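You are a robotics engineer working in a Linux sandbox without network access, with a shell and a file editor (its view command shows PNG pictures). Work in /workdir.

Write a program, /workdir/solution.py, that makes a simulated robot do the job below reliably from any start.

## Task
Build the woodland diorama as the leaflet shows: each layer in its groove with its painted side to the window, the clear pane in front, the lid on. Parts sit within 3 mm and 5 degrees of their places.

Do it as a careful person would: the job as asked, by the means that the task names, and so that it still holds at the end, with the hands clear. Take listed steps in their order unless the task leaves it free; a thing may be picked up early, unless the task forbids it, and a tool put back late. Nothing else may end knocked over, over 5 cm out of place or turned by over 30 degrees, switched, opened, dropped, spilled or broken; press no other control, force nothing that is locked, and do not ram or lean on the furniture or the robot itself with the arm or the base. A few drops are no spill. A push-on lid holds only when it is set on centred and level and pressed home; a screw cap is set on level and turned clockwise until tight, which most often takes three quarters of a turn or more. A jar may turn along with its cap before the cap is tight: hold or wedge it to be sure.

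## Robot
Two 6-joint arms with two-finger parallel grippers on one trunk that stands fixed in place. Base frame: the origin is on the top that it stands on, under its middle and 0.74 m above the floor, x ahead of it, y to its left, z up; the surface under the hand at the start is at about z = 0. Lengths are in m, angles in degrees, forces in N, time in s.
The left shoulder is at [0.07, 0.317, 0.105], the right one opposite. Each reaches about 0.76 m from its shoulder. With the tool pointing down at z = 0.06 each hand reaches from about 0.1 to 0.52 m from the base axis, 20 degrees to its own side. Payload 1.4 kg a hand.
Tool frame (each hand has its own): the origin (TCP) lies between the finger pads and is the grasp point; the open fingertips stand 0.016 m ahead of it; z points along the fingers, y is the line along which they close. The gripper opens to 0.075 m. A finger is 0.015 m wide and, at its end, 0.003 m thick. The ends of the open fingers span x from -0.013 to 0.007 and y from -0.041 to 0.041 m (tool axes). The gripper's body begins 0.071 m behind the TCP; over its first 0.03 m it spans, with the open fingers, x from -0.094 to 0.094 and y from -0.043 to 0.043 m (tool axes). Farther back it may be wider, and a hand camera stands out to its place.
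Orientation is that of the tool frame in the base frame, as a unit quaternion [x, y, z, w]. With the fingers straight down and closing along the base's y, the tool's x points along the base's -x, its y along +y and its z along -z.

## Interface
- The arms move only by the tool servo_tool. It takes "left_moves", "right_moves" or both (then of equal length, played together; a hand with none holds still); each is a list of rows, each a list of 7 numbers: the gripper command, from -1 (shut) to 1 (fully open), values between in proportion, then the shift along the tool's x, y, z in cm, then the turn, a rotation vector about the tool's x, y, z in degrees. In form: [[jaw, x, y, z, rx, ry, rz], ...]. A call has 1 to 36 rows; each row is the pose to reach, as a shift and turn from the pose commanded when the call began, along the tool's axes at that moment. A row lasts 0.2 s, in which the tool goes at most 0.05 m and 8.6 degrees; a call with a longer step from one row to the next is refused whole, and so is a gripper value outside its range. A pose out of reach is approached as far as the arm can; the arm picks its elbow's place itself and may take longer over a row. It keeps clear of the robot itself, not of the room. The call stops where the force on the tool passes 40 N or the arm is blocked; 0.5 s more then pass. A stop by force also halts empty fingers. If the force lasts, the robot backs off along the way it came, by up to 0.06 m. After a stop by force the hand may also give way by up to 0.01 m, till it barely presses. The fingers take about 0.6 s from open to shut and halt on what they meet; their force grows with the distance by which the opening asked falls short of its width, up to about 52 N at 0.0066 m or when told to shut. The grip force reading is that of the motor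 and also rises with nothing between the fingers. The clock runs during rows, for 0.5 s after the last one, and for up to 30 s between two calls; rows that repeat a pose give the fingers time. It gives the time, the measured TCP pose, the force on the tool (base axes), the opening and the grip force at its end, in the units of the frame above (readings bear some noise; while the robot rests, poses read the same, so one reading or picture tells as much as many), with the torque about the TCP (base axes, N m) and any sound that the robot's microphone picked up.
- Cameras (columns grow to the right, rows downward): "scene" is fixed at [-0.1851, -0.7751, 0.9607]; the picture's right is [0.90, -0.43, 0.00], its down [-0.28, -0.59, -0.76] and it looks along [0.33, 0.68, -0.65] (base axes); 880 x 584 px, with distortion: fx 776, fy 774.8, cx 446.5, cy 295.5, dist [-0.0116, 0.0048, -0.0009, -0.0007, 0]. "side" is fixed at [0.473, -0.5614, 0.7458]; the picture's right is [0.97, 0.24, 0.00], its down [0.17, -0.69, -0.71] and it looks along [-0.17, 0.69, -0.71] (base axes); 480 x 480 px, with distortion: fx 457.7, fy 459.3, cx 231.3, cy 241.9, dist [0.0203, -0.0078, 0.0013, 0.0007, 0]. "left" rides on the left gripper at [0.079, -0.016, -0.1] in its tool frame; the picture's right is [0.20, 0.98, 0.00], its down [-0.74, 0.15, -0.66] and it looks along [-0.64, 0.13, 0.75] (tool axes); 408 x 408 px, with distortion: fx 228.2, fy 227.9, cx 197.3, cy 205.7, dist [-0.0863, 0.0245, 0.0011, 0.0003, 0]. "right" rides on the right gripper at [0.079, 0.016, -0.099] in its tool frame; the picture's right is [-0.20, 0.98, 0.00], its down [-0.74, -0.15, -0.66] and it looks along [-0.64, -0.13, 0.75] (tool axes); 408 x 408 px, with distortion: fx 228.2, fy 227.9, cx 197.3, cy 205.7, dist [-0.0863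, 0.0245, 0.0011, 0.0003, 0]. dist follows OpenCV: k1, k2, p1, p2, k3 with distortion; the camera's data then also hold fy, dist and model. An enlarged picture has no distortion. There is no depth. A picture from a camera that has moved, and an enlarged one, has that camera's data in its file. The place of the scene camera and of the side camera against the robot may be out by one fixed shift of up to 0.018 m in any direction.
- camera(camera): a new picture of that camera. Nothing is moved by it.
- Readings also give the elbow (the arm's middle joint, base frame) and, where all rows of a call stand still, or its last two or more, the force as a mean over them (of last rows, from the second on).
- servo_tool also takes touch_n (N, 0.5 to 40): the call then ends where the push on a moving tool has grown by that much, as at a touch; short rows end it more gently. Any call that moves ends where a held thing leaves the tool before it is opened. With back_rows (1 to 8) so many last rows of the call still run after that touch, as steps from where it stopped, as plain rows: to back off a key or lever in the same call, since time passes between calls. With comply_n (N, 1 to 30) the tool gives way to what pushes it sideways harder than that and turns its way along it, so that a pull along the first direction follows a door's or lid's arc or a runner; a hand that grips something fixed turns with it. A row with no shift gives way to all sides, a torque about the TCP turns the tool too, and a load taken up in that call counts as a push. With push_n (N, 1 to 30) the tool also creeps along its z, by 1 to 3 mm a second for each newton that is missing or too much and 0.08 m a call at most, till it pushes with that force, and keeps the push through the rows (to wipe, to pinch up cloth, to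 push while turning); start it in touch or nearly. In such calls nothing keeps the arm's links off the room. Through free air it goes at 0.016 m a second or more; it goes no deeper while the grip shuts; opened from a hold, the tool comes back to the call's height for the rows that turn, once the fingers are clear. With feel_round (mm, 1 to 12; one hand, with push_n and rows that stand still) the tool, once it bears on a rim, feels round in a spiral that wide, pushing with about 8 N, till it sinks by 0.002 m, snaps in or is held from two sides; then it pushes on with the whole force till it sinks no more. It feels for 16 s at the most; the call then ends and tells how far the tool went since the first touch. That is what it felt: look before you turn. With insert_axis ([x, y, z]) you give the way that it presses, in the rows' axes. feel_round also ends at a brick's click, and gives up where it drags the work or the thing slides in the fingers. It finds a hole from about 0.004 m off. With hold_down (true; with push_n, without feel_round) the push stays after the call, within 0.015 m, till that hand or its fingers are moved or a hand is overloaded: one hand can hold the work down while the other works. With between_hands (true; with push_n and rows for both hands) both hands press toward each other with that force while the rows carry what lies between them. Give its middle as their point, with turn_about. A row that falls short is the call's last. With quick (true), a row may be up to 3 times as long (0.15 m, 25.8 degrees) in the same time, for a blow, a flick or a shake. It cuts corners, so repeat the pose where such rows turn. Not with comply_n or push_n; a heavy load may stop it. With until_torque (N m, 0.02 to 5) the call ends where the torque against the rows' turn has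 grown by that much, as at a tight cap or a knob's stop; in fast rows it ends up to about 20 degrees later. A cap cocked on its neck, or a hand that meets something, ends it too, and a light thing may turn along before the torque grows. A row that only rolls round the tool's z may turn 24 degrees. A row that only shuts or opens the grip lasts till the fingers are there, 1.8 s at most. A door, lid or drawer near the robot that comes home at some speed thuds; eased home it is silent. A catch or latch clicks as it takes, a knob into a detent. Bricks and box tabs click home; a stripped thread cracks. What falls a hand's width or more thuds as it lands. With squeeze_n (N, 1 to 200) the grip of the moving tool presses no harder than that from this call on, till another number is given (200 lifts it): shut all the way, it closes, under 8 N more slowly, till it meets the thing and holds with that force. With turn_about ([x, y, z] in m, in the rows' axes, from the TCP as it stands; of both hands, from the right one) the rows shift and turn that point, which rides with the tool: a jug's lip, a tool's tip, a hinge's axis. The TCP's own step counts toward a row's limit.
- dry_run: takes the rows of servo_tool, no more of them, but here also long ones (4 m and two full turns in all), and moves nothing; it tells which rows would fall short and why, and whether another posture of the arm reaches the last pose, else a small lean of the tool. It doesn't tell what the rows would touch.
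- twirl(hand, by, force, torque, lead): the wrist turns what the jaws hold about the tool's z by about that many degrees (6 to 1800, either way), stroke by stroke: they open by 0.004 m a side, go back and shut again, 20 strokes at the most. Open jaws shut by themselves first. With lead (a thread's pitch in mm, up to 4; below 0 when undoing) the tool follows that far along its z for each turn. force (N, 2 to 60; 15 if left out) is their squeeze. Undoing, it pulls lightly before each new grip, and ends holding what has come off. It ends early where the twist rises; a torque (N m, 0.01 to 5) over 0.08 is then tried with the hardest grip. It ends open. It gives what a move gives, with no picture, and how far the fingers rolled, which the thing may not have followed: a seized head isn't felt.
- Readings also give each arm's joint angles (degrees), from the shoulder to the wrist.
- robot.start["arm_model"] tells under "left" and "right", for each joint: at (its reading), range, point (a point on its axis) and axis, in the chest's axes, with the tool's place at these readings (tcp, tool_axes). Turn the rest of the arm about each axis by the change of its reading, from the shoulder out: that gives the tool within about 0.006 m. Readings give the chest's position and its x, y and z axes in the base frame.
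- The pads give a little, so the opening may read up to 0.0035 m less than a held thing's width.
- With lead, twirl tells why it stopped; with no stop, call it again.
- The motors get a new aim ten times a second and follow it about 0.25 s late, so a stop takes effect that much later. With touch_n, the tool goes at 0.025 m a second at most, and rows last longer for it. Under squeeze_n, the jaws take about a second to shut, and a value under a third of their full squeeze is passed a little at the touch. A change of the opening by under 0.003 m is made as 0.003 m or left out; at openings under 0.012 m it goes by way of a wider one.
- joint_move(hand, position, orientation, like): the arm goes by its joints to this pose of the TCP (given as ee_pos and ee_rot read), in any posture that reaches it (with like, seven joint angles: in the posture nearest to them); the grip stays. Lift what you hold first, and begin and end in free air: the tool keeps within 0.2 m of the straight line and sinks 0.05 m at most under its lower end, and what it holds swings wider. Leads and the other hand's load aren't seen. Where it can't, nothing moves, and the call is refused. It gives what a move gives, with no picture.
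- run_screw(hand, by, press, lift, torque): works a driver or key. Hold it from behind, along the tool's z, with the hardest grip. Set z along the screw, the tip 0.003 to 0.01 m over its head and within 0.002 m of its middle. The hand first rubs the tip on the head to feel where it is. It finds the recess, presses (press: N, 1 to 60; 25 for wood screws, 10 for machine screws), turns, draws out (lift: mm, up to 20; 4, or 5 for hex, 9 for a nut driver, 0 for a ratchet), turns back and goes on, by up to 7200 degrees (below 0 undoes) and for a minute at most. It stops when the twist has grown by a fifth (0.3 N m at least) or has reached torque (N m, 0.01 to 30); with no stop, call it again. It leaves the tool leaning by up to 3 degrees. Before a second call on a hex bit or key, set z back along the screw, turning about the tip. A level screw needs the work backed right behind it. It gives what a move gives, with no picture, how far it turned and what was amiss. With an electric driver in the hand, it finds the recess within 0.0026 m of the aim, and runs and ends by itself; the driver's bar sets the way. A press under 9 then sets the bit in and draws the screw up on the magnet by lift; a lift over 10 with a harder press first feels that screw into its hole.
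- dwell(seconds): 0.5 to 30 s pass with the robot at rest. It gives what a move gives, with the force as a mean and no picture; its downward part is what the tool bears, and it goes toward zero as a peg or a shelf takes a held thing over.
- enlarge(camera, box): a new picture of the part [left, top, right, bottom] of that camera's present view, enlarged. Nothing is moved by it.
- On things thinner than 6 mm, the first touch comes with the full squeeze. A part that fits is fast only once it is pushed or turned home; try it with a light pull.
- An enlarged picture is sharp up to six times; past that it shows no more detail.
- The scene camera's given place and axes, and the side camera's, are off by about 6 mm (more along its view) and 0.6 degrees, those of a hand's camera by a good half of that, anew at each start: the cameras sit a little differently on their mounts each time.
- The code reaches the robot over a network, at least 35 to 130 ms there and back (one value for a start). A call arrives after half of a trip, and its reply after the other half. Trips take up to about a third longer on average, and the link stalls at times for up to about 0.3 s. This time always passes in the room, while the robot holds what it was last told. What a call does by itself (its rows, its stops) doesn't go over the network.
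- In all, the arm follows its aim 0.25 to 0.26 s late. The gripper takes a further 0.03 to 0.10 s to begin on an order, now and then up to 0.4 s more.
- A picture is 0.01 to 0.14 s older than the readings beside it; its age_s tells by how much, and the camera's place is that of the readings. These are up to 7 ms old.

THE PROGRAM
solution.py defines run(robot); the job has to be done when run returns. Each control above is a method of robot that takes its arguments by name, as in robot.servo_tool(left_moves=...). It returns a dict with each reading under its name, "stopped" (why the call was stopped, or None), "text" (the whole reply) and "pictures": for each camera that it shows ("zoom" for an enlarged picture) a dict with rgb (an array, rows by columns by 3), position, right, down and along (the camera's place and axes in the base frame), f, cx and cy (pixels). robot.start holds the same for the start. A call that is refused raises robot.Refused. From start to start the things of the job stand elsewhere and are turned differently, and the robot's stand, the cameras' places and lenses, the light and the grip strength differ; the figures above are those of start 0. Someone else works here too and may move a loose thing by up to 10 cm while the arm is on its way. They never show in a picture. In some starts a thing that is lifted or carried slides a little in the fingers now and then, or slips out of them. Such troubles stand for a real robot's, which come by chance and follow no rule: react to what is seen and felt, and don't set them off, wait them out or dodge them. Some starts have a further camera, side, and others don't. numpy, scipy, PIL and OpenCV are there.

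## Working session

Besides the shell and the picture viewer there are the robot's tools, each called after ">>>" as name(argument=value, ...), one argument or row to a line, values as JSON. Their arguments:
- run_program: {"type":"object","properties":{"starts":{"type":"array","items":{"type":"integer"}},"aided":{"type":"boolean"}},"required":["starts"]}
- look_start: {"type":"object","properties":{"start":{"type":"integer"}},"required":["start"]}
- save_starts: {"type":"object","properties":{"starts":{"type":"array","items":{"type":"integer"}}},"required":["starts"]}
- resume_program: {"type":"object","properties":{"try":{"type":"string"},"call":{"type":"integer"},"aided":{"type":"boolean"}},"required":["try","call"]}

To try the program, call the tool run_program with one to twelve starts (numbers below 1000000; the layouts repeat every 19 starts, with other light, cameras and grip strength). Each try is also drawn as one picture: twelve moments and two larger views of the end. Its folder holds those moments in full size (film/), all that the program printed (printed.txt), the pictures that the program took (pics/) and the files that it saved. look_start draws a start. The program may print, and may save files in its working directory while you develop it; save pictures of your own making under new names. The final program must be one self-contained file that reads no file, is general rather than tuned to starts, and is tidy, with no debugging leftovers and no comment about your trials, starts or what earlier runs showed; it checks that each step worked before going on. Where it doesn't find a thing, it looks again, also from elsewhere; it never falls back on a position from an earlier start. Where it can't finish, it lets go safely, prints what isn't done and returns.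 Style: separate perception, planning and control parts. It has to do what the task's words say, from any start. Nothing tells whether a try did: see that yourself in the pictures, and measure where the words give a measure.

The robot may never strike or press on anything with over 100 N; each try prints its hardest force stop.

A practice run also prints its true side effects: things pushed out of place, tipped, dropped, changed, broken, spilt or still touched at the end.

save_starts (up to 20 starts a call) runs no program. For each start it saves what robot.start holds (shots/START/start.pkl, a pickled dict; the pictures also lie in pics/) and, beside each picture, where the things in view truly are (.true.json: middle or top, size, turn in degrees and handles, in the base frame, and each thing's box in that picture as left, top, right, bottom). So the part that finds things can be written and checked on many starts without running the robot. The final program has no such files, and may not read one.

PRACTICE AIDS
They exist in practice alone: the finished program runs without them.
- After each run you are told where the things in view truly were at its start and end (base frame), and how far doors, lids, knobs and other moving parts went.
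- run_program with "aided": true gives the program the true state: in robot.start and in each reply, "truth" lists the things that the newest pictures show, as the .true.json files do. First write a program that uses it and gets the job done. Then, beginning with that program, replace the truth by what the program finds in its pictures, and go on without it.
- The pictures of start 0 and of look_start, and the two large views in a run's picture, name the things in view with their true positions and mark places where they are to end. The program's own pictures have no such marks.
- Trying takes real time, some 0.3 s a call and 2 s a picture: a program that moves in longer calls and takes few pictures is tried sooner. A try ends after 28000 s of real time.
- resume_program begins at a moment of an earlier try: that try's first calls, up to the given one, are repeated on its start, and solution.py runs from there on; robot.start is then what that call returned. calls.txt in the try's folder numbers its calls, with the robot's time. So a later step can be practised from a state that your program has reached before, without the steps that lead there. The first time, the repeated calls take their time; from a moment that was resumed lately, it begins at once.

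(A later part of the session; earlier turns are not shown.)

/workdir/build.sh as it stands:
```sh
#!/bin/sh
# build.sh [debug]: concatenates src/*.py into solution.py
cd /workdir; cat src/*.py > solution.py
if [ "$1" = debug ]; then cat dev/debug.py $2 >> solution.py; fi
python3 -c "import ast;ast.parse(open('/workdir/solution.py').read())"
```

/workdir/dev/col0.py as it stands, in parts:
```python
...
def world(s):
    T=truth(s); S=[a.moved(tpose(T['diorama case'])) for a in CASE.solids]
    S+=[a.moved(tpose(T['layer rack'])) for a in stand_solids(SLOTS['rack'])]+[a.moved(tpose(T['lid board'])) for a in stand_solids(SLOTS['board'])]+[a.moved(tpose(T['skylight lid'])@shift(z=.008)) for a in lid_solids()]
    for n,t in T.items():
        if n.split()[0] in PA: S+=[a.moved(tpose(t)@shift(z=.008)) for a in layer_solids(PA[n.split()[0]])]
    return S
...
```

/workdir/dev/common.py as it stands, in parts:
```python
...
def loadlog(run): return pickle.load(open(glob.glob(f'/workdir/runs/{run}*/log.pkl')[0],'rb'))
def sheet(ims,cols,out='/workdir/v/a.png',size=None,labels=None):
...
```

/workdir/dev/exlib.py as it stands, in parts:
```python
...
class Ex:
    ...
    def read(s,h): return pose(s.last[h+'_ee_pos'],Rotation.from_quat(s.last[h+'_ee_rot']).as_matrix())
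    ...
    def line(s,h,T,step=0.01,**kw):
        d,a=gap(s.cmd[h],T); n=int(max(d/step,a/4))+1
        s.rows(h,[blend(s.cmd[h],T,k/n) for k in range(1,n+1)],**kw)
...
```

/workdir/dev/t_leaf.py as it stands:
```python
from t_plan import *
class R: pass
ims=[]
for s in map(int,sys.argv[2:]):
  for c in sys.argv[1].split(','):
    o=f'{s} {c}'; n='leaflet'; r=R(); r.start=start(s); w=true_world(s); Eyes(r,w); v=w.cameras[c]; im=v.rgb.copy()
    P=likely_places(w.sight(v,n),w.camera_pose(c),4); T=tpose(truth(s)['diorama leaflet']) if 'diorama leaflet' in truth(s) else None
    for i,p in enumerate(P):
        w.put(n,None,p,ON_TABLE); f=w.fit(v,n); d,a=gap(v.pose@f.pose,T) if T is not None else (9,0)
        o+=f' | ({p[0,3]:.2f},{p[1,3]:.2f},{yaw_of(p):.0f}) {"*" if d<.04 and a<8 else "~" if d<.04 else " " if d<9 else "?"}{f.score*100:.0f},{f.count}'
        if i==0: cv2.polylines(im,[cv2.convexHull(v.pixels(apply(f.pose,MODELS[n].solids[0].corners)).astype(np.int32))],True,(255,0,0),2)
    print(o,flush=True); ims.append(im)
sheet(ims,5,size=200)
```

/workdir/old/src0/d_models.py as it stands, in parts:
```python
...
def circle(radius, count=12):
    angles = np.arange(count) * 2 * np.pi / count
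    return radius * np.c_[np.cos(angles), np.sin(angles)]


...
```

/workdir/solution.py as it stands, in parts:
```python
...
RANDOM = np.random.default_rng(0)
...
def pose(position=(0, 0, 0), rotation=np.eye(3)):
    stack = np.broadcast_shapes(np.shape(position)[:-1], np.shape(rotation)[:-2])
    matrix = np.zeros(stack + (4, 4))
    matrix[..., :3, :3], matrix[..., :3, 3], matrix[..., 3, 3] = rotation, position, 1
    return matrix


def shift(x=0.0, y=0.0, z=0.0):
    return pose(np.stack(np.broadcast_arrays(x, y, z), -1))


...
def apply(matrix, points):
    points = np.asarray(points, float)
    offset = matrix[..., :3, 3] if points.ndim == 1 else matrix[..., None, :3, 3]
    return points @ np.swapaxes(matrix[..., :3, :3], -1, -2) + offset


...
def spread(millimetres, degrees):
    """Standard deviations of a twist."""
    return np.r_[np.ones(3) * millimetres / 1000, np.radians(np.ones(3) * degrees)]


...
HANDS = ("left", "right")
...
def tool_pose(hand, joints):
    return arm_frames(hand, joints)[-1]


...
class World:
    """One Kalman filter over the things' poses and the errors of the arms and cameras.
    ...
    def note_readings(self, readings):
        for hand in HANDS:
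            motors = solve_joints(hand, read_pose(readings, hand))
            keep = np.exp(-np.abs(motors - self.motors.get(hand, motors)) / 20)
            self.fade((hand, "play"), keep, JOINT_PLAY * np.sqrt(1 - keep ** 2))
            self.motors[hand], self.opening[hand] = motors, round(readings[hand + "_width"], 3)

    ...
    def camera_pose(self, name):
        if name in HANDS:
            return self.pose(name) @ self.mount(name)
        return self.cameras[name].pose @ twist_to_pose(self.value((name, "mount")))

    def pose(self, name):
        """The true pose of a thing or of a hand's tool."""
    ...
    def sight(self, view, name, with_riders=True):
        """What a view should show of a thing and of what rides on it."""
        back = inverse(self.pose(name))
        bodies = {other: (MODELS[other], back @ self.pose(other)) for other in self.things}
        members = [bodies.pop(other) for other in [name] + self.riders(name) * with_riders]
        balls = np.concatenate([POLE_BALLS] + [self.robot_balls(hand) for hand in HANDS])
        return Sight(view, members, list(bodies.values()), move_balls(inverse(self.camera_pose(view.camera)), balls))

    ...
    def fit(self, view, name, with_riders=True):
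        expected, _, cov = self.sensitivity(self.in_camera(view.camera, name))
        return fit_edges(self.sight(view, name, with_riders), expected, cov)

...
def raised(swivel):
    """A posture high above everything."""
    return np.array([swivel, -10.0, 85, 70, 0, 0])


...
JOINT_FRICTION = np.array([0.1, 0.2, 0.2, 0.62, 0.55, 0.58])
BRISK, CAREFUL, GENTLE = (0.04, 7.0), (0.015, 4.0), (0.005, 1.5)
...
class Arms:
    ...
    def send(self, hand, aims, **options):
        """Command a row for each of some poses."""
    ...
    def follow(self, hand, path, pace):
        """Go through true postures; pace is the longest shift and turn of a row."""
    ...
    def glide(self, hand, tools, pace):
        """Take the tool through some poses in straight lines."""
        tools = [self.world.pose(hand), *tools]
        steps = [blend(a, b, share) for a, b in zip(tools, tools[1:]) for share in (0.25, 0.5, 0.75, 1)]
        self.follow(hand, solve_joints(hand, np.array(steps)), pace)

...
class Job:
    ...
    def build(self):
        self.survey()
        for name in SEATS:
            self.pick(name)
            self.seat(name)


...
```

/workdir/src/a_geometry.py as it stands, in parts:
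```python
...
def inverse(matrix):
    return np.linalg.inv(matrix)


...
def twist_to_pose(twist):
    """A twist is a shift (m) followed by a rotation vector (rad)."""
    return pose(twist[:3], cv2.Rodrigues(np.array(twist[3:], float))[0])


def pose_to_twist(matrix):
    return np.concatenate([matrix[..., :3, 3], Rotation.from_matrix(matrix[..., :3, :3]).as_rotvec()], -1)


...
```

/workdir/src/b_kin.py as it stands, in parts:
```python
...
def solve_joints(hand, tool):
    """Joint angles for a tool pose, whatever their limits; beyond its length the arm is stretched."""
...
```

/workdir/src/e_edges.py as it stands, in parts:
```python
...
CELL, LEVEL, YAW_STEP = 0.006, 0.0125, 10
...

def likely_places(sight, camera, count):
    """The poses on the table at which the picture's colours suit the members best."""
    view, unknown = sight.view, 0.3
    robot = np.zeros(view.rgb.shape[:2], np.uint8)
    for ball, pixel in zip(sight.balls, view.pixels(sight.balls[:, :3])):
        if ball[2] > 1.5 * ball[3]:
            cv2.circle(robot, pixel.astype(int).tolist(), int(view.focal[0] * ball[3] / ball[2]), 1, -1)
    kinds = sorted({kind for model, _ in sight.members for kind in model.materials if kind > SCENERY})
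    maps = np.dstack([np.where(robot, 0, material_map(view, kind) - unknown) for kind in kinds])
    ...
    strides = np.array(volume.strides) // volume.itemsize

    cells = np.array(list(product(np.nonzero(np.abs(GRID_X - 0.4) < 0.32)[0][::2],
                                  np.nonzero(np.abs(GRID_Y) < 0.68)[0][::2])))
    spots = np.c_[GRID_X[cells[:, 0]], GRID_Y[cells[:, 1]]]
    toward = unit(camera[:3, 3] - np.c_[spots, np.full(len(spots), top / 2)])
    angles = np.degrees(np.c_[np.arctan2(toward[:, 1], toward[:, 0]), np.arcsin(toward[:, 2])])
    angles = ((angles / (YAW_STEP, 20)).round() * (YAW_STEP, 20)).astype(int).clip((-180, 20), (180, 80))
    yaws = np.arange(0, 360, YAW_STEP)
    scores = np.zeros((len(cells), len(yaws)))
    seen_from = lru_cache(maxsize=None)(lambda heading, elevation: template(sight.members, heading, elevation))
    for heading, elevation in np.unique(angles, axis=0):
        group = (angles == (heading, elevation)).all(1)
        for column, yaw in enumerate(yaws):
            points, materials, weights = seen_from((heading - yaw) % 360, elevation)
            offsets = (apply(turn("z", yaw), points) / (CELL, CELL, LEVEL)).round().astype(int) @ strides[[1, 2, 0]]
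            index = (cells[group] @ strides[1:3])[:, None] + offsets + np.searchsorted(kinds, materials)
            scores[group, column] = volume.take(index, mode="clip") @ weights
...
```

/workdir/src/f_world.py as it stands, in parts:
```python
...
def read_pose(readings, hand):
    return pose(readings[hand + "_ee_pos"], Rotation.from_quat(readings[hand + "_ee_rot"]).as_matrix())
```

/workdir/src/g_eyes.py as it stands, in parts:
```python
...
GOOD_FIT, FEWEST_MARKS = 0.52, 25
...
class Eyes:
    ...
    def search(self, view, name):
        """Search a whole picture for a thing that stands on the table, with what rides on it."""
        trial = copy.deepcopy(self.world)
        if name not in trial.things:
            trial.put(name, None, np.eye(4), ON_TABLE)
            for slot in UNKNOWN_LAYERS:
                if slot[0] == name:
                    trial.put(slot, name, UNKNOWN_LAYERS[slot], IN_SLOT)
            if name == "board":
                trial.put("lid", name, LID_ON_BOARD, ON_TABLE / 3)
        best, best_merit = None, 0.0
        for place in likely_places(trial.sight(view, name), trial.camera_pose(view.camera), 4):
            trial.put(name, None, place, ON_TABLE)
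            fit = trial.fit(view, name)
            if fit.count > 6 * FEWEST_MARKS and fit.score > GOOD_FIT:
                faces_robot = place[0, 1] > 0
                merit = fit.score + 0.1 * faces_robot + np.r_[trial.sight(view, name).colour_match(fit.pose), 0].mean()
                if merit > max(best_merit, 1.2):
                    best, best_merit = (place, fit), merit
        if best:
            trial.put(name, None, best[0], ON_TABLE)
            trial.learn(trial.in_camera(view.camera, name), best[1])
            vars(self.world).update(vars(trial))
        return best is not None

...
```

View /workdir/v/a.png

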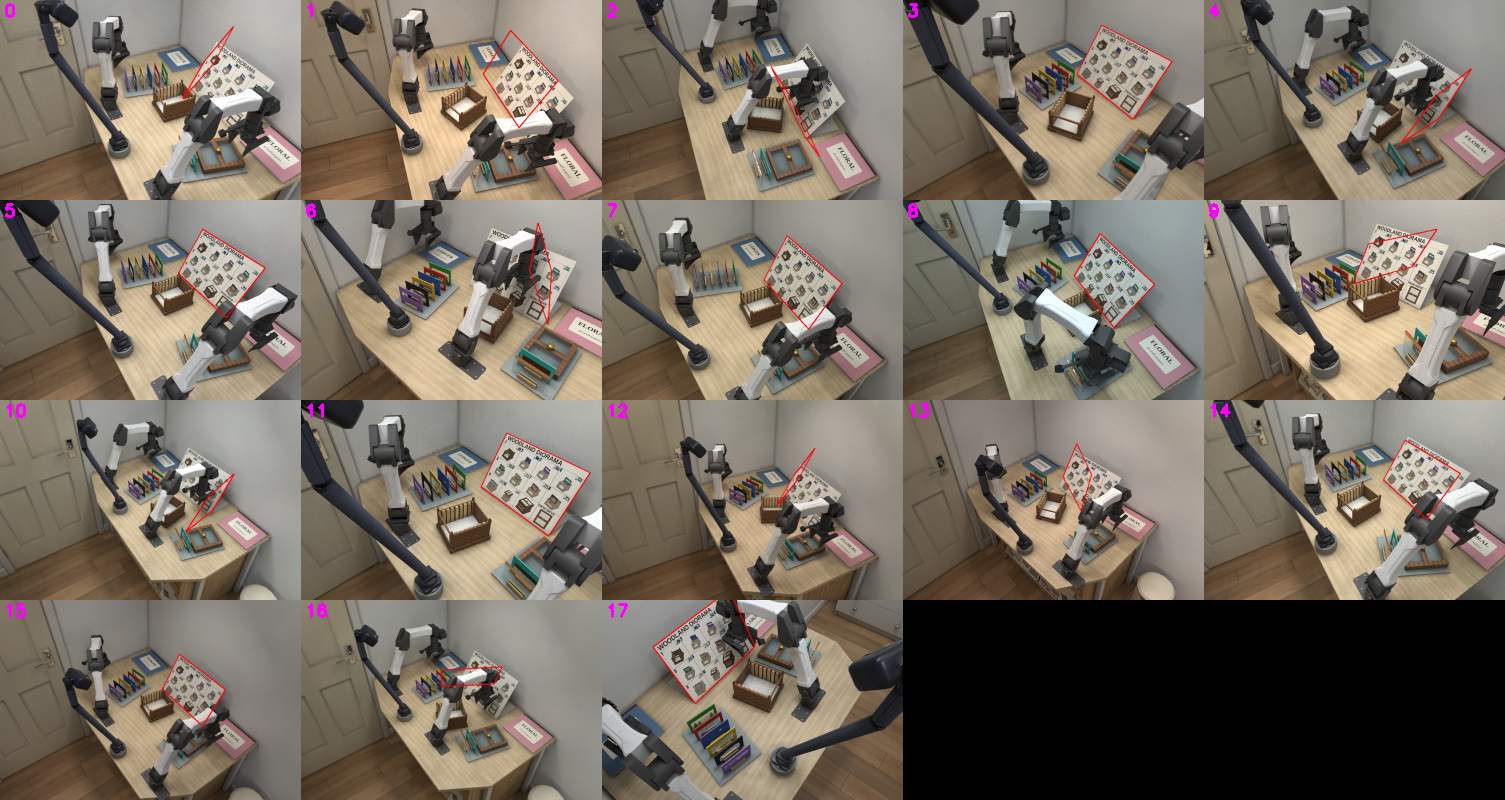

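```bash
cd /workdir && python3 - <<'EOF'
p='src/e_edges.py'; s=open(p).read()
s=s.replace("def likely_places(sight, camera, count):","def likely_places(sight, camera, yaws, count=4):")
s=s.replace("    yaws = np.arange(0, 360, YAW_STEP)\n","")
open(p,'w').write(s)
p='src/g_eyes.py'; s=open(p).read()
s=s.replace('''        for place in likely_places(trial.sight(view, name), trial.camera_pose(view.camera), 4):''','''        yaws = np.arange(-110, -69, YAW_STEP) if name == "leaflet" else np.arange(0, 360, YAW_STEP)
        for place in likely_places(trial.sight(view, name), trial.camera_pose(view.camera), yaws):''')
s=s.replace("fit.count > 6 * FEWEST_MARKS and fit.score > GOOD_FIT:","fit.count > 5 * FEWEST_MARKS and fit.score > GOOD_FIT + 0.12 * (name == \"leaflet\"):")
open(p,'w').write(s)
EOF
sed -i 's/w.camera_pose(c),4)/w.camera_pose(c),np.arange(-110,-69,10))/; s/^    print(o,flush/    print(o[:8],max(sc),end="; ",flush/; s/^        if i==0/        sc=(sc if i else [])+[(round(float(f.score),2),round(float(d),3))]\n        if i==0/' dev/t_leaf.py; cd dev; python3 t_leaf.py scene 0 1 2 3 5 6 7 8 9 10 11 12 13 14 15 16 17 18; cd ..; ./build.sh debug
```

```text
0 scene  (0.74, 0.037); 1 scene  (0.71, 0.018); 2 scene  (0.72, 0.036); 3 scene  (0.76, 9.0); 5 scene  (0.74, 0.015); 6 scene  (0.74, 9.0); 7 scene  (0.7, 0.012); 8 scene  (0.74, 0.019); 9 scene  (0.77, 9.0); 10 scene (0.76, 9.0); 11 scene (0.46, 0.07); 12 scene (0.76, 0.022); 13 scene (0.73, 0.042); 14 scene (0.72, 0.062); 15 scene (0.74, 0.017); 16 scene (0.72, 0.022); 17 scene (0.74, 0.024); 18 scene (0.81, 0.045); 
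```

>>> run_program(
  starts=[3],
)

```text
start 3: the program ran to its end; ended at 231 s after 134 calls; force stops 0; side effects: dio fence is still touched; picture: runs/008_start3/film.png
truly, at the start (base frame, m): diorama case middle [0.274, 0.119, 0.062], turned -62.0 degrees; blue sky layer middle [0.36, 0.37, 0.058], turned -86.0 degrees; purple mountain layer middle [0.226, 0.361, 0.058], turned -86.0 degrees; teal hill layer middle [0.258, -0.228, 0.058], turned -79.0 degrees; green fir layer middle [0.45, 0.376, 0.058], turned -86.0 degrees; yellow fence layer middle [0.315, 0.367, 0.058], turned -86.0 degrees; red toadstool layer middle [0.405, 0.373, 0.058], turned -86.0 degrees; black bough layer middle [0.27, 0.364, 0.058], turned -86.0 degrees; clear pane middle [0.217, -0.236, 0.058], turned -79.0 degrees; skylight lid middle [0.378, -0.205, 0.036], turned -79.0 degrees; lid board middle [0.337, -0.213, 0.014], turned -79.0 degrees; layer rack middle [0.338, 0.368, 0.014], turned -86.0 degrees; floral paper pad middle [0.63, -0.325, 0.006], turned -88.0 degrees; door lever middle [-0.111, 0.772, 0.281], turned to -0.0 degrees (shut 0.0, open 40.0)
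truly, at the end (base frame, m): diorama case middle [0.274, 0.119, 0.062], turned -62.0 degrees; blue sky layer middle [0.336, 0.152, 0.072], turned -62.0 degrees; purple mountain layer middle [0.318, 0.142, 0.072], turned -62.0 degrees; teal hill layer middle [0.3, 0.132, 0.072], turned -62.0 degrees; green fir layer middle [0.283, 0.123, 0.072], turned -62.0 degrees; yellow fence layer middle [0.277, 0.107, 0.201], turned -62.0 degrees; red toadstool layer middle [0.365, 0.136, 0.181], turned -85.0 degrees; black bough layer middle [0.231, 0.12, 0.181], turned -85.0 degrees; clear pane middle [0.217, -0.236, 0.058], turned -79.0 degrees; skylight lid middle [0.378, -0.205, 0.036], turned -79.0 degrees; layer rack middle [0.299, 0.123, 0.137], turned -85.0 degrees; diorama leaflet middle [0.618, 0.158, 0.133], turned -93.0 degrees; lid board middle [0.337, -0.213, 0.014], turned -79.0 degrees
truly, parts that move: door lever turns from 0 (shut) to 40 (open) degrees: -0 at the start, -0 to -0 on the way, -0 at the end
 
      call125 left rows5 lag [ 0.2 -0.1  0.3  0.3 -0.3  0.6] F [0.5, 0.7, 1.8] w 0.036 
      call126 left rows4 lag [ 0.1 -0.2  0.3 -0.7 -0.5 -0.4] F [0.3, -0.3, 0.2] w 0.036 
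      call127 left rows4 lag [ 0.1 -0.1  0.2  0.2 -0.2  0.1] F [-1.0, -1.0, -0.8] w 0.036 
  settled 2.2 in 6
      call128 left rows2 lag [ 0.1 -0.1  0.1  0.4 -0.2  0.5] F [-0.7, -0.8, -0.2] w 0.0031 
  grip left pinch [25.5 -0.  86.5] z [0.34, 0.0, -0.94] w 0.0031 55.2
      call129 left rows14 lag [-0.3 -0.3 -0.5 -3.2 -1.5  1.7] F [0.4, -0.7, -7.4] w 0.0031 
      TEXT left joints allow a turn about the tool's z of: [0.0, -260.0]
seat ['yellow layer'] t=226.3 real=216 call=129
      call130 left rows16 lag [ 0.2  0.7  1.1  3.5  0.2 -1.3] F [-0.7, 2.0, 19.9] w 0.0031 
      TEXT left joints allow a turn about the tool's z of: [100.0, -140.0]
    fit#112 right case 0.19 n437 [-4.5 -1.5  1.9  0.   0.4  0.4]
    fit#113 right yellow layer 0.74 n126 [-12.2  -1.1   9.6   0.1   4.7   0.4]
    fit#114 left case 0.15 n281 [-0.1  0.2 -0.2  0.   0.   0.2]
    fit#115 left yellow layer 0.78 n64 [-1.4  0.  -2.   0.1  0.4  0. ]
    fit#116 scene case 0.30 n154 [-0.6  0.   0.3 -0.1  0.  -0.1]
    fit#117 scene yellow layer 0.00 n0 [0. 0. 0. 0. 0. 0.]
    fit#118 side case 0.30 n195 [ 0.2  0.3  0.2  0.   0.  -0.1]
    fit#119 side yellow layer 0.00 n0 [0. 0. 0. 0. 0. 0.]
:
  File "solution.py", line 1600, in run
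    try: _run(_Spy(robot))
         ~~~~^^^^^^^^^^^^^
  File "solution.py", line 1549, in run
    Job(robot).build()
    ~~~~~~~~~~~~~~~~^^
  File "solution.py", line 1545, in build
    self.seat(name)
    ~~~~~~~~~^^^^^^
  File "solution.py", line 1562, in g
    r=f(self,*a,**k)
  File "solution.py", line 1562, in g
    r=f(self,*a,**k)
  File "solution.py", line 1526, in seat
    self.watch(hand, name)
    ~~~~~~~~~~^^^^^^^^^^^^
  File "solution.py", line 1562, in g
    r=f(self,*a,**k)
  File "solution.py", line 1512, in watch
    raise Trouble(f"lost sight of the {name} or the case")
<run_path>.Trouble: lost sight of the yellow layer or the case

left offset [0.47, -0.78, 0.78, 2.25, 1.08, -0.71] sag [0.0, 0.08, 0.07, 0.76, -0.81, -0.03] slack [0.0, 0.02, 0.01, 0.09, 0.08, -0.36] [-3.7  2.4  3.1 -0.3  0.1 -0.3]
right offset [0.37, 0.72, 0.36, 1.64, 1.4, -1.02] sag [0.0, -0.0, -0.08, 0.84, 0.26, 0.01] slack [0.0, 0.18, 0.0, 0.07, 0.34, 0.14] [ 0.1 -5.9 -4.2  0.   0.2  0.1]
END real=226 cpu=31 calls=134
.
.
.
.
.
.
.
.
.
.
.
.
.
.
.
.
.
.
.
.
.
.
.
.
.
.
.
.
.
.
.
.
.
.
.
.
.
.
.
.
```

```bash
cd /workdir; wc -l src/*; grep -v 'call[0-9]\|TEXT' runs/008_start3/printed.txt | cut -c1-110 | sed -n '1,125p'
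```

```text
  113 src/a_geometry.py
  107 src/b_kin.py
  159 src/c_kit.py
   77 src/d_view.py
  237 src/e_edges.py
  147 src/f_world.py
  113 src/g_eyes.py
  367 src/h_plan.py
   75 src/i_arms.py
  154 src/j_job.py
 1549 total
survey [] t=0.0 real=0 call=0
    fit#0 scene case 0.75 n386 [-2.5  4.   4.2  0.3  0.4 -1.6]
    fit#1 scene case 0.69 n377 [ 3.2 -3.8  3.7 -0.4 -0.4  8.2]
    fit#2 scene case 0.25 n620 [-27.7  -3.  -11.3   0.1   0.4  -6.9]
    fit#3 scene case 0.24 n632 [ 15.9  -5.2 -22.6  -0.1  -0.8  -6.3]
    fit#4 scene rack 0.48 n903 [ 8.1 -4.9 -2.5  0.   0.1  4.1]
    fit#5 scene rack 0.72 n546 [ 3.  -6.1 -4.3  0.1 -0.2  3.9]
    fit#6 scene rack 0.18 n698 [ 40.  -38.4  -0.1   0.   -0.1   0.1]
    fit#7 scene rack 0.54 n532 [-2.  -1.3 -3.2  0.1 -0.1  3.8]
    fit#8 scene board 0.26 n363 [-7.2  7.  -0.1  0.   0.  -5.4]
    fit#9 scene board 0.32 n326 [-29.5 -49.4   0.2  -0.1   0.  -20.1]
    fit#10 scene board 0.31 n451 [41.6 43.2 -0.1  0.   0.   7.3]
    fit#11 scene board 0.35 n514 [ 3.8 17.4 -0.2  0.   0.  -3.3]
    fit#12 scene leaflet 0.64 n270 [ 8.7 -4.6 -1.6 -0.3  0.5  7.1]
    fit#13 scene leaflet 0.64 n270 [-62.3 -16.5  -1.5  -0.3   0.5  17.1]
    fit#14 scene leaflet 0.64 n270 [ 75.  -17.6  -0.1  -0.2   0.4  17.4]
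    fit#15 scene leaflet 0.68 n240 [  6.2  77.    0.2  -0.1   0.5 -12.6]
    fit#16 side case 0.75 n358 [ 6.8  7.6 -3.7  0.  -0.1 -0.4]
    fit#17 side rack 0.75 n543 [-5.3  6.9 -7.4  0.   0.  -0.3]
    fit#18 side leaflet 0.71 n226 [-1.9  0.7 -1.5 -0.1  0.3  0.1]
    fit#19 side board 0.42 n466 [ 1.4 32.3  0.   0.   0.  -0.1]
    fit#20 side board 0.36 n381 [-16.8  11.1   0.1   0.    0.   -1.4]
    fit#21 side board 0.37 n309 [-8.3 18.4 -0.3  0.   0.  -1.4]
    fit#22 side board 0.71 n333 [-4.5  3.2  0.3  0.   0.   0.5]
    fit#23 scene case 0.75 n403 [ 0.1 -0.3  0.3  0.   0.   0. ]
    fit#24 scene rack 0.71 n550 [-0.9  0.9 -1.1  0.1 -0.1 -0.1]
    fit#25 scene board 0.39 n26 [ 3.1 -1.9  1.7 -0.1 -0.1  0. ]
    fit#26 scene leaflet 0.64 n270 [-0.4  0.2 -0.1 -0.1  0.1  0.1]
    fit#27 side case 0.75 n361 [ 0.1 -0.3  0.2  0.   0.   0. ]
    fit#28 side rack 0.75 n544 [-0.6  0.8 -0.9  0.   0.   0. ]
    fit#29 side board 0.69 n425 [ 0.1 -0.3  0.5  0.   0.   0.1]
    fit#30 side leaflet 0.69 n186 [-0.7  0.3 -0.3  0.   0.1  0.1]
    fit#31 left rack 0.73 n571 [-34.3   6.    9.2   2.    4.   -1. ]
    fit#32 left case 0.79 n56 [ 0.5 -4.4  2.9 -0.2 -0.4 -0.3]
    fit#33 left rack 0.72 n574 [-0.2  0.2 -0.1  0.   0.1  0.1]
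    fit#34 left board 0.00 n0 [0. 0. 0. 0. 0. 0.]
    fit#35 left leaflet 0.61 n22 [ 0.8 -0.6 -0.4  0.   0.  -0.1]
    fit#36 left case 0.77 n573 [ 1.4 -7.7  1.1 -0.4 -1.  -0.2]
    fit#37 left case 0.77 n572 [ 0.1  0.   0.   0.  -0.1  0. ]
    fit#38 left rack 0.69 n285 [ 0.5  0.2 -0.9 -0.1 -0.1 -0.1]
    fit#39 left board 0.78 n88 [-0.6 -0.5 -1.  -0.1  0.1  0.1]
    fit#40 left leaflet 0.60 n112 [ 4.4 -5.1 -1.2 -0.1 -0.3 -0.5]
    fit#41 right board 0.72 n469 [ 4.8 27.2 15.2  3.3  0.  -1.2]
    fit#42 right case 0.80 n119 [-0.1  1.   1.7 -0.1  0.3 -0.1]
    fit#43 right rack 0.00 n0 [0. 0. 0. 0. 0. 0.]
    fit#44 right board 0.72 n473 [ 0.   0.  -0.1  0.   0.   0. ]
    fit#45 right leaflet 0.50 n91 [-1.  -1.7 -1.5 -0.2  0.   0. ]
    fit#46 right case 0.76 n523 [-6.5 -3.1  3.2 -0.1  0.5  0.3]
    fit#47 right case 0.75 n521 [0. 0. 0. 0. 0. 0.]
    fit#48 right rack 0.71 n387 [ 0.6  0.5 -1.6  0.1 -0.3 -0.1]
    fit#49 right board 0.79 n55 [-0.1 -0.3 -0.6 -0.1  0.1  0. ]
    fit#50 right leaflet 0.64 n50 [ 0.  -1.2 -2.4 -0.3 -0.1  0. ]
    fit#51 scene rack 0.77 n345 [ 0.2  0.5  0.3 -0.2  0.1 -0.1]
    fit#52 side rack 0.77 n365 [-0.2  1.5 -1.3 -0.2  0.   0. ]
    fit#53 side board 0.64 n333 [ 0.6 -1.  -0.1 -0.1  0.1  0. ]
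   case None [264.4 121.1   0.3   0.    0.  -61. ]
   rack None [325.4 370.5  -0.4   0.    0.  -85.5]
   leaflet None [621.1 163.3   0.2   0.    0.  -92.4]
   board None [ 331.6 -210.1   -0.1    0.     0.   -78.9]
   lid board [ 0. 42.  8.  0.  0.  0.]
   purple layer rack [   0.  -112.5    8.     0.     0.     0. ]
   black layer rack [  0.  -67.5   8.    0.    0.    0. ]
   yellow layer rack [  0.  -22.5   8.    0.    0.    0. ]
   blue layer rack [ 0.  22.5  8.   0.   0.   0. ]
   red layer rack [ 0.  67.5  8.   0.   0.   0. ]
   green layer rack [  0.  112.5   8.    0.    0.    0. ]
   clear pane board [   0. -122.    8.    0.    0.    0.]
   teal layer board [  0. -80.   8.   0.   0.   0.]
pick ['blue layer'] t=29.6 real=35 call=15
    fit#54 left rack 0.76 n517 [-11.7   1.8  -4.1  -0.3   0.4   0.1]
    fit#55 left blue layer 0.84 n67 [-0.2 -0.1 -0.1  0.1  0.   0. ]
  settled 2.0 in 6
  grip left pinch [ 0.2 -0.  88. ] z [0.26, 0.0, -0.97] w 0.0031 55.0
seat ['blue layer'] t=60.9 real=57 call=28
    fit#56 right case 0.76 n445 [ 0.8  0.8  1.9  0.3  0.2 -0.6]
    fit#57 right blue layer 0.80 n133 [ 1.2  1.4 -1.4  0.1  0.8 -0.1]
    fit#58 left case 0.75 n459 [ 2.8  2.   1.9  0.2 -0.8  0.2]
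    fit#59 left blue layer 0.83 n62 [-1.5  1.  -0.4 -0.1 -0.5 -0.2]
  off seat [  0.5   1.2 113.9   7.6   0.7  -0.5] in hand [ 0.9  0.2  1.6 -0.2 -0.3 -0.1]
    fit#60 right case 0.76 n426 [-0.1 -0.1  0.1  0.1  0.  -0.1]
    fit#61 right blue layer 0.83 n135 [-0.5  1.   0.5  0.1  0.4  0.1]
    fit#62 left case 0.76 n447 [ 1.2 -0.4  0.2 -0.2 -0.2  0.3]
    fit#63 left blue layer 0.82 n66 [-0.5 -0.1 -0.1 -0.1 -0.2  0. ]
  off seat [ 1.4  1.7 89.1  4.1 -0.1 -0.4] in hand [ 0.7  0.2  1.7 -0.2 -0.1  0. ]
  settled 1.8 in 6
    fit#64 right case 0.77 n377 [ 0.1  0.2  0.   0.1  0.  -0.1]
    fit#65 right blue layer 0.83 n117 [-0.1  0.1 -0.2  0.   0.1  0.1]
  off seat [-0.2  0.3 68.8  1.5  0.3  0.1] in hand [ 0.7  0.2  1.4 -0.2  0.   0. ]
    fit#66 right case 0.74 n461 [0.1 0.  0.2 0.2 0.  0. ]
    fit#67 right blue layer 0.82 n78 [-0.1 -0.1  1.3  0.   0.4  0.1]
  SEATED blue layer [-0.1 -0.1  1.3  0.   0.4  0.1]
pick ['purple layer'] t=88.9 real=88 call=46
    fit#68 left rack 0.59 n182 [-4.8 -0.2 -0.4 -0.3  0.2  0.7]
    fit#69 left purple layer 0.84 n50 [ 3.1  0.   0.1 -0.2  0.   0.2]
  settled 0.6 in 3
  grip left pinch [47.9 -0.  88. ] z [0.34, 0.0, -0.94] w 0.0032 55.0
seat ['purple layer'] t=105.6 real=101 call=56
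    fit#70 right case 0.77 n466 [-1.8 -1.   0.2  0.   0.   0.1]
    fit#71 right purple layer 0.79 n130 [-1.4 -0.3  0.2  0.  -0.3  0.1]
    fit#72 left case 0.79 n325 [ 2.3 -0.7 -0.1 -0.2 -0.3  0.2]
    fit#73 left purple layer 0.84 n47 [-0.1  0.6  0.1  0.   0.  -0.1]
  off seat [  4.3   4.3 116.1   0.6  -1.1   0.5] in hand [ 0.   0.1  0.1  0.  -0.5  0.2]
    fit#74 right case 0.76 n385 [-0.2  0.2  0.1  0.   0.  -0.1]
    fit#75 right purple layer 0.80 n134 [-0.3  0.2 -0.7  0.   0.   0. ]
    fit#76 left case 0.79 n336 [ 1.3 -0.2  0.3  0.  -0.2  0. ]
    fit#77 left purple layer 0.81 n41 [ 0.   0.1  0.1 -0.1  0.   0. ]
  off seat [ 0.2  1.4 87.5 -0.1  0.1  0.2] in hand [ 0.4  0.2 -0.2 -0.1 -0.6  0.2]
  settled 0.8 in 2
    fit#78 right case 0.76 n365 [-0.4  0.1  0.2  0.   0.1  0. ]
    fit#79 right purple layer 0.79 n111 [-0.9  0.   0.2  0.   0.3  0.1]
  off seat [ 0.2  0.2 68.3 -0.1  0.2  0. ] in hand [-0.4  0.2 -0.1 -0.1 -0.3  0.2]
    fit#80 right case 0.72 n510 [ 0.1 -0.1  0.1  0.   0.   0. ]
    fit#81 right purple layer 0.81 n79 [ 0.9  0.1  1.3 -0.3  0.1  0.1]
  SEATED purple layer [ 0.7  0.1  1.3 -0.3  0.1  0.1]
pick ['teal layer'] t=125.6 real=125 call=70
    fit#82 left board 0.70 n351 [ 7.  -1.7  4.6  0.4 -0.2 -0.2]
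    fit#83 left teal layer 0.83 n73 [-0.2 -0.3 -0.4 -0.1  0.1  0.2]
  settled 0.9 in 6
  grip left pinch [-53.1  -0.   86.8] z [0.94, 0.0, -0.34] w 0.0032 54.8
seat ['teal layer'] t=148.8 real=142 call=83
    fit#84 right case 0.77 n406 [-2.9  3.3  5.2  0.   0.7  0. ]
    fit#85 right teal layer 0.79 n170 [-3.4  2.2 -1.4  0.3  0.3 -0.1]
    fit#86 left case 0.78 n167 [ 1.1 -0.2  0.9  0.1 -0.2  0. ]
    fit#87 left teal layer 0.82 n86 [0.1 0.  0.1 0.  0.  0. ]
  off seat [ -4.6  -2.  114.1  -0.3   0.4  -0.5] in hand [-2.5  0.  -0.6  0.   0.1 -0.1]
```

View /workdir/runs/008_start3/film.png

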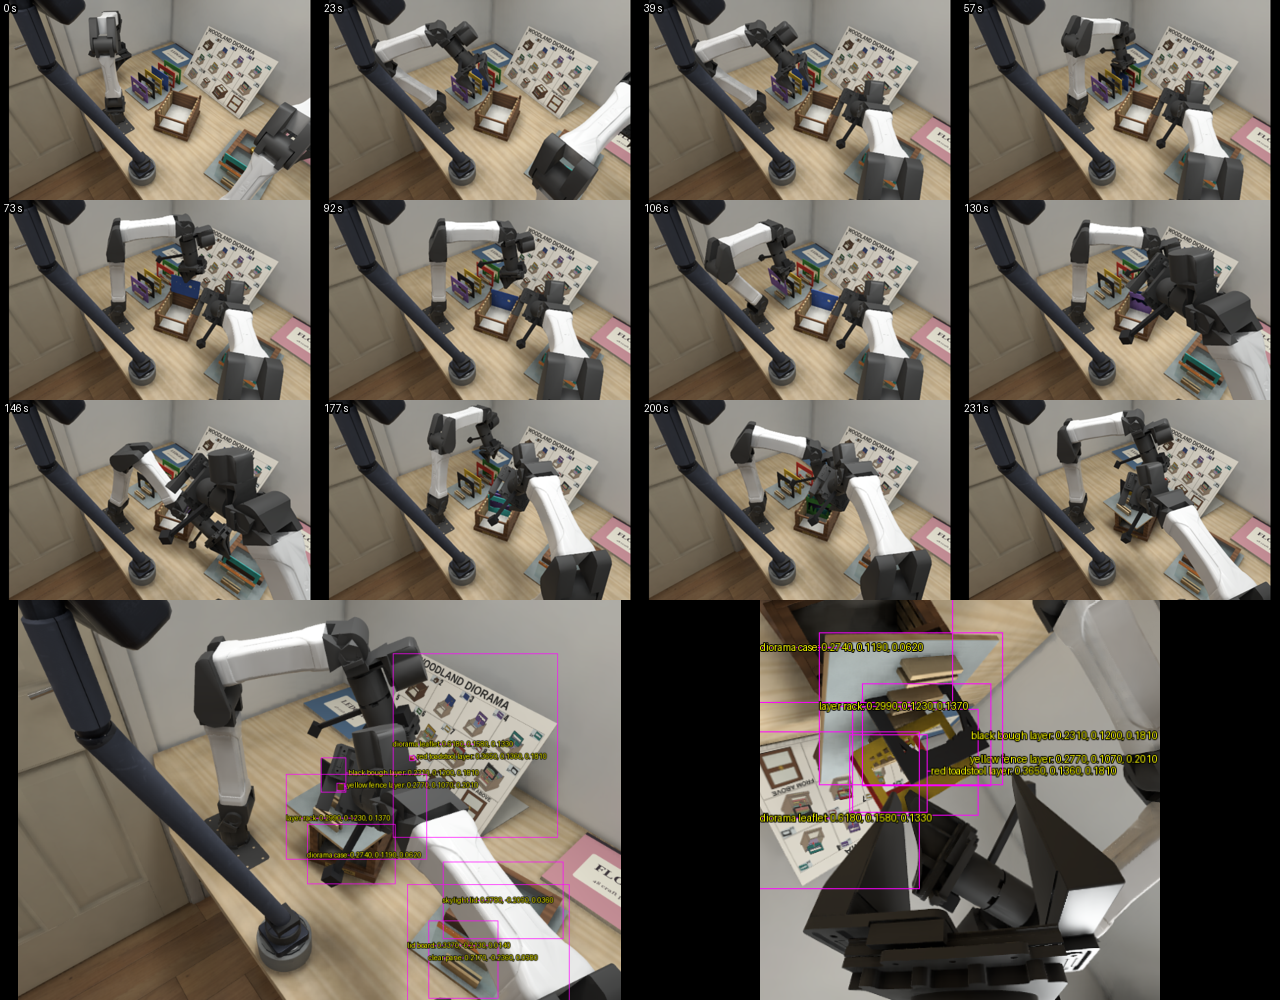

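```bash
cd /workdir; grep -v 'TEXT' runs/008_start3/printed.txt | cut -c1-120 | awk '/^pick \[.yellow/,/call130/'; grep -A1 '  grip' runs/008_start3/printed.txt | grep call; grep TEXT runs/008_start3/printed.txt | sed 's/[-0-9.]\+/N/g' | sort | uniq -c; grep -B7 'settled 1.8' runs/008_start3/printed.txt | head -8; cd dev; python3 -c "
from common import *
L=loadlog('008'); C=L['calls']
for k,aim,z in C[-2:-1]:
    r=np.array(k['left_moves']); base=C[-3][1]; T=[base@twist_to_pose(np.r_[x[1:4]/100,np.radians(x[4:])]) for x in r]
    w=L['end']; h=w['things']['yellow layer'][1]
    for t in T: print(np.round(pose_to_twist(inverse(base@h)@t@h)*[1e3,1e3,1e3,57,57,57],1))
"
```

```text
pick ['yellow layer'] t=202.6 real=197 call=116
      call117 right rows8 lag [ 0.1  0.1  0.  -0.7 -0.3 -0.5] F [1.4, 0.9, 2.3] w 0.075 
      call118 left rows2 lag [ 0.1  0.1 -0.1  0.4 -0.  -0.1] F [-1.7, 1.6, -1.6] w 0.036 
      call119 left rows16 lag [-0.   0.   0.1  0.3 -0.6  0.7] F [0.7, 0.9, 0.8] w 0.036 
    fit#110 left rack 0.70 n281 [-1.7 -1.1 -0.9 -0.1  0.1  0.4]
    fit#111 left yellow layer 0.84 n57 [-0.5 -0.1 -0.1  0.   0.   0. ]
      call121 left rows9 lag [ 0.1  0.4 -0.3  0.2  0.4 -0.5] F [-2.3, -0.1, -0.1] w 0.036 
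      call122 left rows4 lag [ 0.3  0.3 -0.1 -0.3 -0.6  0.6] F [-1.3, 0.6, 1.2] w 0.036 
      call123 left rows4 lag [ 0.   0.2 -0.1  0.4 -0.1  0.3] F [0.7, -0.1, 1.1] w 0.036 
      call124 left rows4 lag [ 0.1 -0.   0.1 -0.3 -0.  -0.1] F [-0.4, -0.5, -0.4] w 0.036 
      call125 left rows5 lag [ 0.2 -0.1  0.3  0.3 -0.3  0.6] F [0.5, 0.7, 1.8] w 0.036 
      call126 left rows4 lag [ 0.1 -0.2  0.3 -0.7 -0.5 -0.4] F [0.3, -0.3, 0.2] w 0.036 
      call127 left rows4 lag [ 0.1 -0.1  0.2  0.2 -0.2  0.1] F [-1.0, -1.0, -0.8] w 0.036 
  settled 2.2 in 6
      call128 left rows2 lag [ 0.1 -0.1  0.1  0.4 -0.2  0.5] F [-0.7, -0.8, -0.2] w 0.0031 
  grip left pinch [25.5 -0.  86.5] z [0.34, 0.0, -0.94] w 0.0031 55.2
      call129 left rows14 lag [-0.3 -0.3 -0.5 -3.2 -1.5  1.7] F [0.4, -0.7, -7.4] w 0.0031 
seat ['yellow layer'] t=226.3 real=216 call=129
      call130 left rows16 lag [ 0.2  0.7  1.1  3.5  0.2 -1.3] F [-0.7, 2.0, 19.9] w 0.0031 
      call28 left rows13 lag [-0.1 -0.1 -0.2  0.2 -0.3  0.1] F [1.7, 0.9, 0.7] w 0.0031 
      call56 left rows8 lag [ 0.3 -0.2  0.   0.3 -0.6  0.6] F [-0.2, 0.0, -2.3] w 0.0032 
      call83 left rows13 lag [ 0.  -0.3 -0.1  0.3  0.1 -0.1] F [1.3, -0.1, -1.8] w 0.0032 
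      call103 left rows13 lag [ 0.2 -0.5  0.5 -0.1 -0.6  0.5] F [0.5, 0.1, 0.8] w 0.0031 
      call129 left rows14 lag [-0.3 -0.3 -0.5 -3.2 -1.5  1.7] F [0.4, -0.7, -7.4] w 0.0031 
     30       TEXT left joints allow a turn about the tool's z of: [N, N]
      8       TEXT right joints allow a turn about the tool's z of: [N, N]
      call35 left rows4 lag [-0.  -0.3  0.1  0.4 -0.  -0.8] F [1.5, -1.5, -0.3] w 0.0031 
      TEXT left joints allow a turn about the tool's z of: [90.0, -160.0]
      call36 left rows3 lag [ 0.2 -0.4 -0.   0.3 -0.4 -0.2] F [-0.4, 0.3, -1.9] w 0.0031 
      call37 left rows3 lag [ 0.  -0.1  0.  -0.3  0.2  0.3] F [-1.7, 0.1, -1.4] w 0.0031 
      call38 left rows4 lag [-0.   0.1  0.   0.4 -0.5 -0.4] F [0.1, 0.7, -1.0] w 0.0031 
      call39 left rows3 lag [ 0.1  0.  -0.3 -0.3  0.3  0.5] F [-0.6, 0.4, -2.0] w 0.0031 
      call40 left rows3 lag [-0.   0.  -0.   0.2 -0.4 -0.5] F [-1.6, 0.9, -2.6] w 0.0031 
  settled 1.8 in 6
[ 0.8  3.6  5.1  2.2 -0.3 -0.2]
[-0.2  8.1 13.6  5.2 -0.  -0.3]
[-0.6  8.7 20.9  8.9  0.1 -0.4]
[ 0.9  2.7 33.  11.  -0.1 -0.4]
[ 0.6  3.8 47.3 14.3  0.  -0.4]
[-0.1  6.9 64.1 17.1  0.3 -0.5]
[-0.2  7.9 78.5 18.2  0.3 -0.5]
[-0.3  8.9 93.3 20.5  0.4 -0.6]
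[ -0.6   9.7 108.5  23.3   0.5  -0.7]
[ -1.   10.3 120.8  25.9   0.7  -0.7]
[ -1.2  10.7 128.6  27.5   0.8  -0.8]
[ -1.3  10.8 133.6  28.5   0.8  -0.8]
[ -1.3  10.8 133.6  28.5   0.8  -0.8]
[ -1.3  10.8 133.6  28.5   0.8  -0.8]
```

```bash
cd /workdir/dev; cat > t_dead.py <<'EOF'
from common import *
D=[]
for run in sys.argv[1:]:
  C=loadlog(run)['calls']
  for (k0,a0,z0),(k,aim,z) in zip(C,C[1:]):
    h='left' if 'left_moves' in k else 'right'
    q0=solve_joints(h,read_pose(z0,h)); q=solve_joints(h,read_pose(z,h)); c=solve_joints(h,aim)
    D.append((c-q0,c-q,len(k[h+'_moves'])))
ims=[]
for j in range(6):
    im=np.full((300,460,3),255,np.uint8); P=lambda x,y:(int(230+np.clip(x,-2.2,2.2)*100),int(150-y*100))
    for g in np.arange(-2,2.1,.5): cv2.line(im,P(g,-2),P(g,2),(200,200,200) if g else (0,0,0)); cv2.line(im,P(-3,g),P(3,g),(200,200,200) if g else (0,0,0))
    for a,b,n in D: cv2.circle(im,P(a[j],b[j]),2,(255,0,0) if n<6 else (0,0,255),-1)
    ims.append(im)
sheet(ims,3)
EOF
python3 t_dead.py 008
```

```text
(no output)
```

View /workdir/v/a.png

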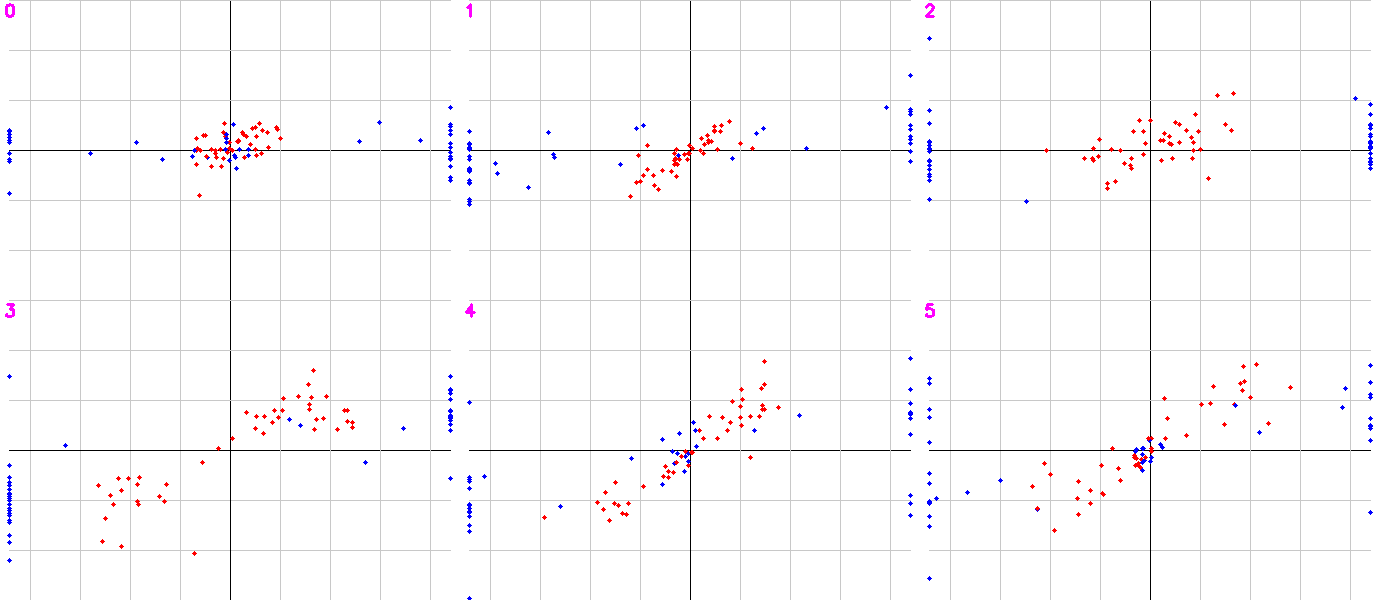

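```bash
cd /workdir; cat > dev/ex5.py <<'EOF'

def run(robot):
    np.set_printoptions(precision=2,suppress=True)
    w=World(robot.start); a=Arms(robot,w); h='right'
    for hand in HANDS:
        above = solve_joints(hand, shift(z=0.025) @ w.pose(hand)); a.follow(hand, [above, raised(above[0])], BRISK)
    F=np.array([.05,.18,.1,.38,.42,.5]); P=np.array([[-.06,0,.1],[.06,0,.1]])
    global JOINT_FRICTION; JOINT_FRICTION=F
    R={}
    for q0 in ([30,10,70,70,15,20],[45,25,60,55,25,-20]):
        a.follow(h,[np.array(q0,float)],BRISK); T0=w.pose(h)
        for k in range(7):
          for S in 'ABCDE':
            a.trim[h]=np.zeros(6); T=shift(*RANDOM.normal(size=3)*.008)@T0@twist_to_pose(RANDOM.normal(size=6)*spread(0,2)); a.glide(h,[T],GENTLE)
            miss=lambda:np.linalg.norm((apply(T,P)-apply(w.pose(h),P)),axis=1).max()*1000
            m=[miss()]; trim=np.zeros(6); qw=solve_joints(h,T)
            for it in range(3):
                q=w.motors[h]; want=qw
                if S in 'CE':
                    J=np.array([apply(tool_pose(h,q+e*.01),P.mean(0))-apply(tool_pose(h,q),P.mean(0)) for e in np.eye(6)[:3]]).T/.01
                    want=q+np.r_[np.linalg.solve(J,apply(T,P.mean(0))-apply(tool_pose(h,q),P.mean(0))),0,0,0]
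                e=want-q
                if S in 'BC' and it: trim+=.4*e
                if S=='D': trim=solve_joints(h,a.aim[h])-want+.8*e
                lead=F*np.tanh(e/.1)*(S!='D')
                a.send(h,[tool_pose(h,want+trim+lead)]*3+[tool_pose(h,want+trim)]); m.append(miss())
            w.note_readings(robot.dwell(seconds=2)); m.append(miss())
            R.setdefault(S,[]).append(m)
    for S,r in R.items(): print(S,np.mean(r,0),np.max(r,0))
EOF
cat src/*.py dev/ex5.py > solution.py
```

```text
(no output)
```

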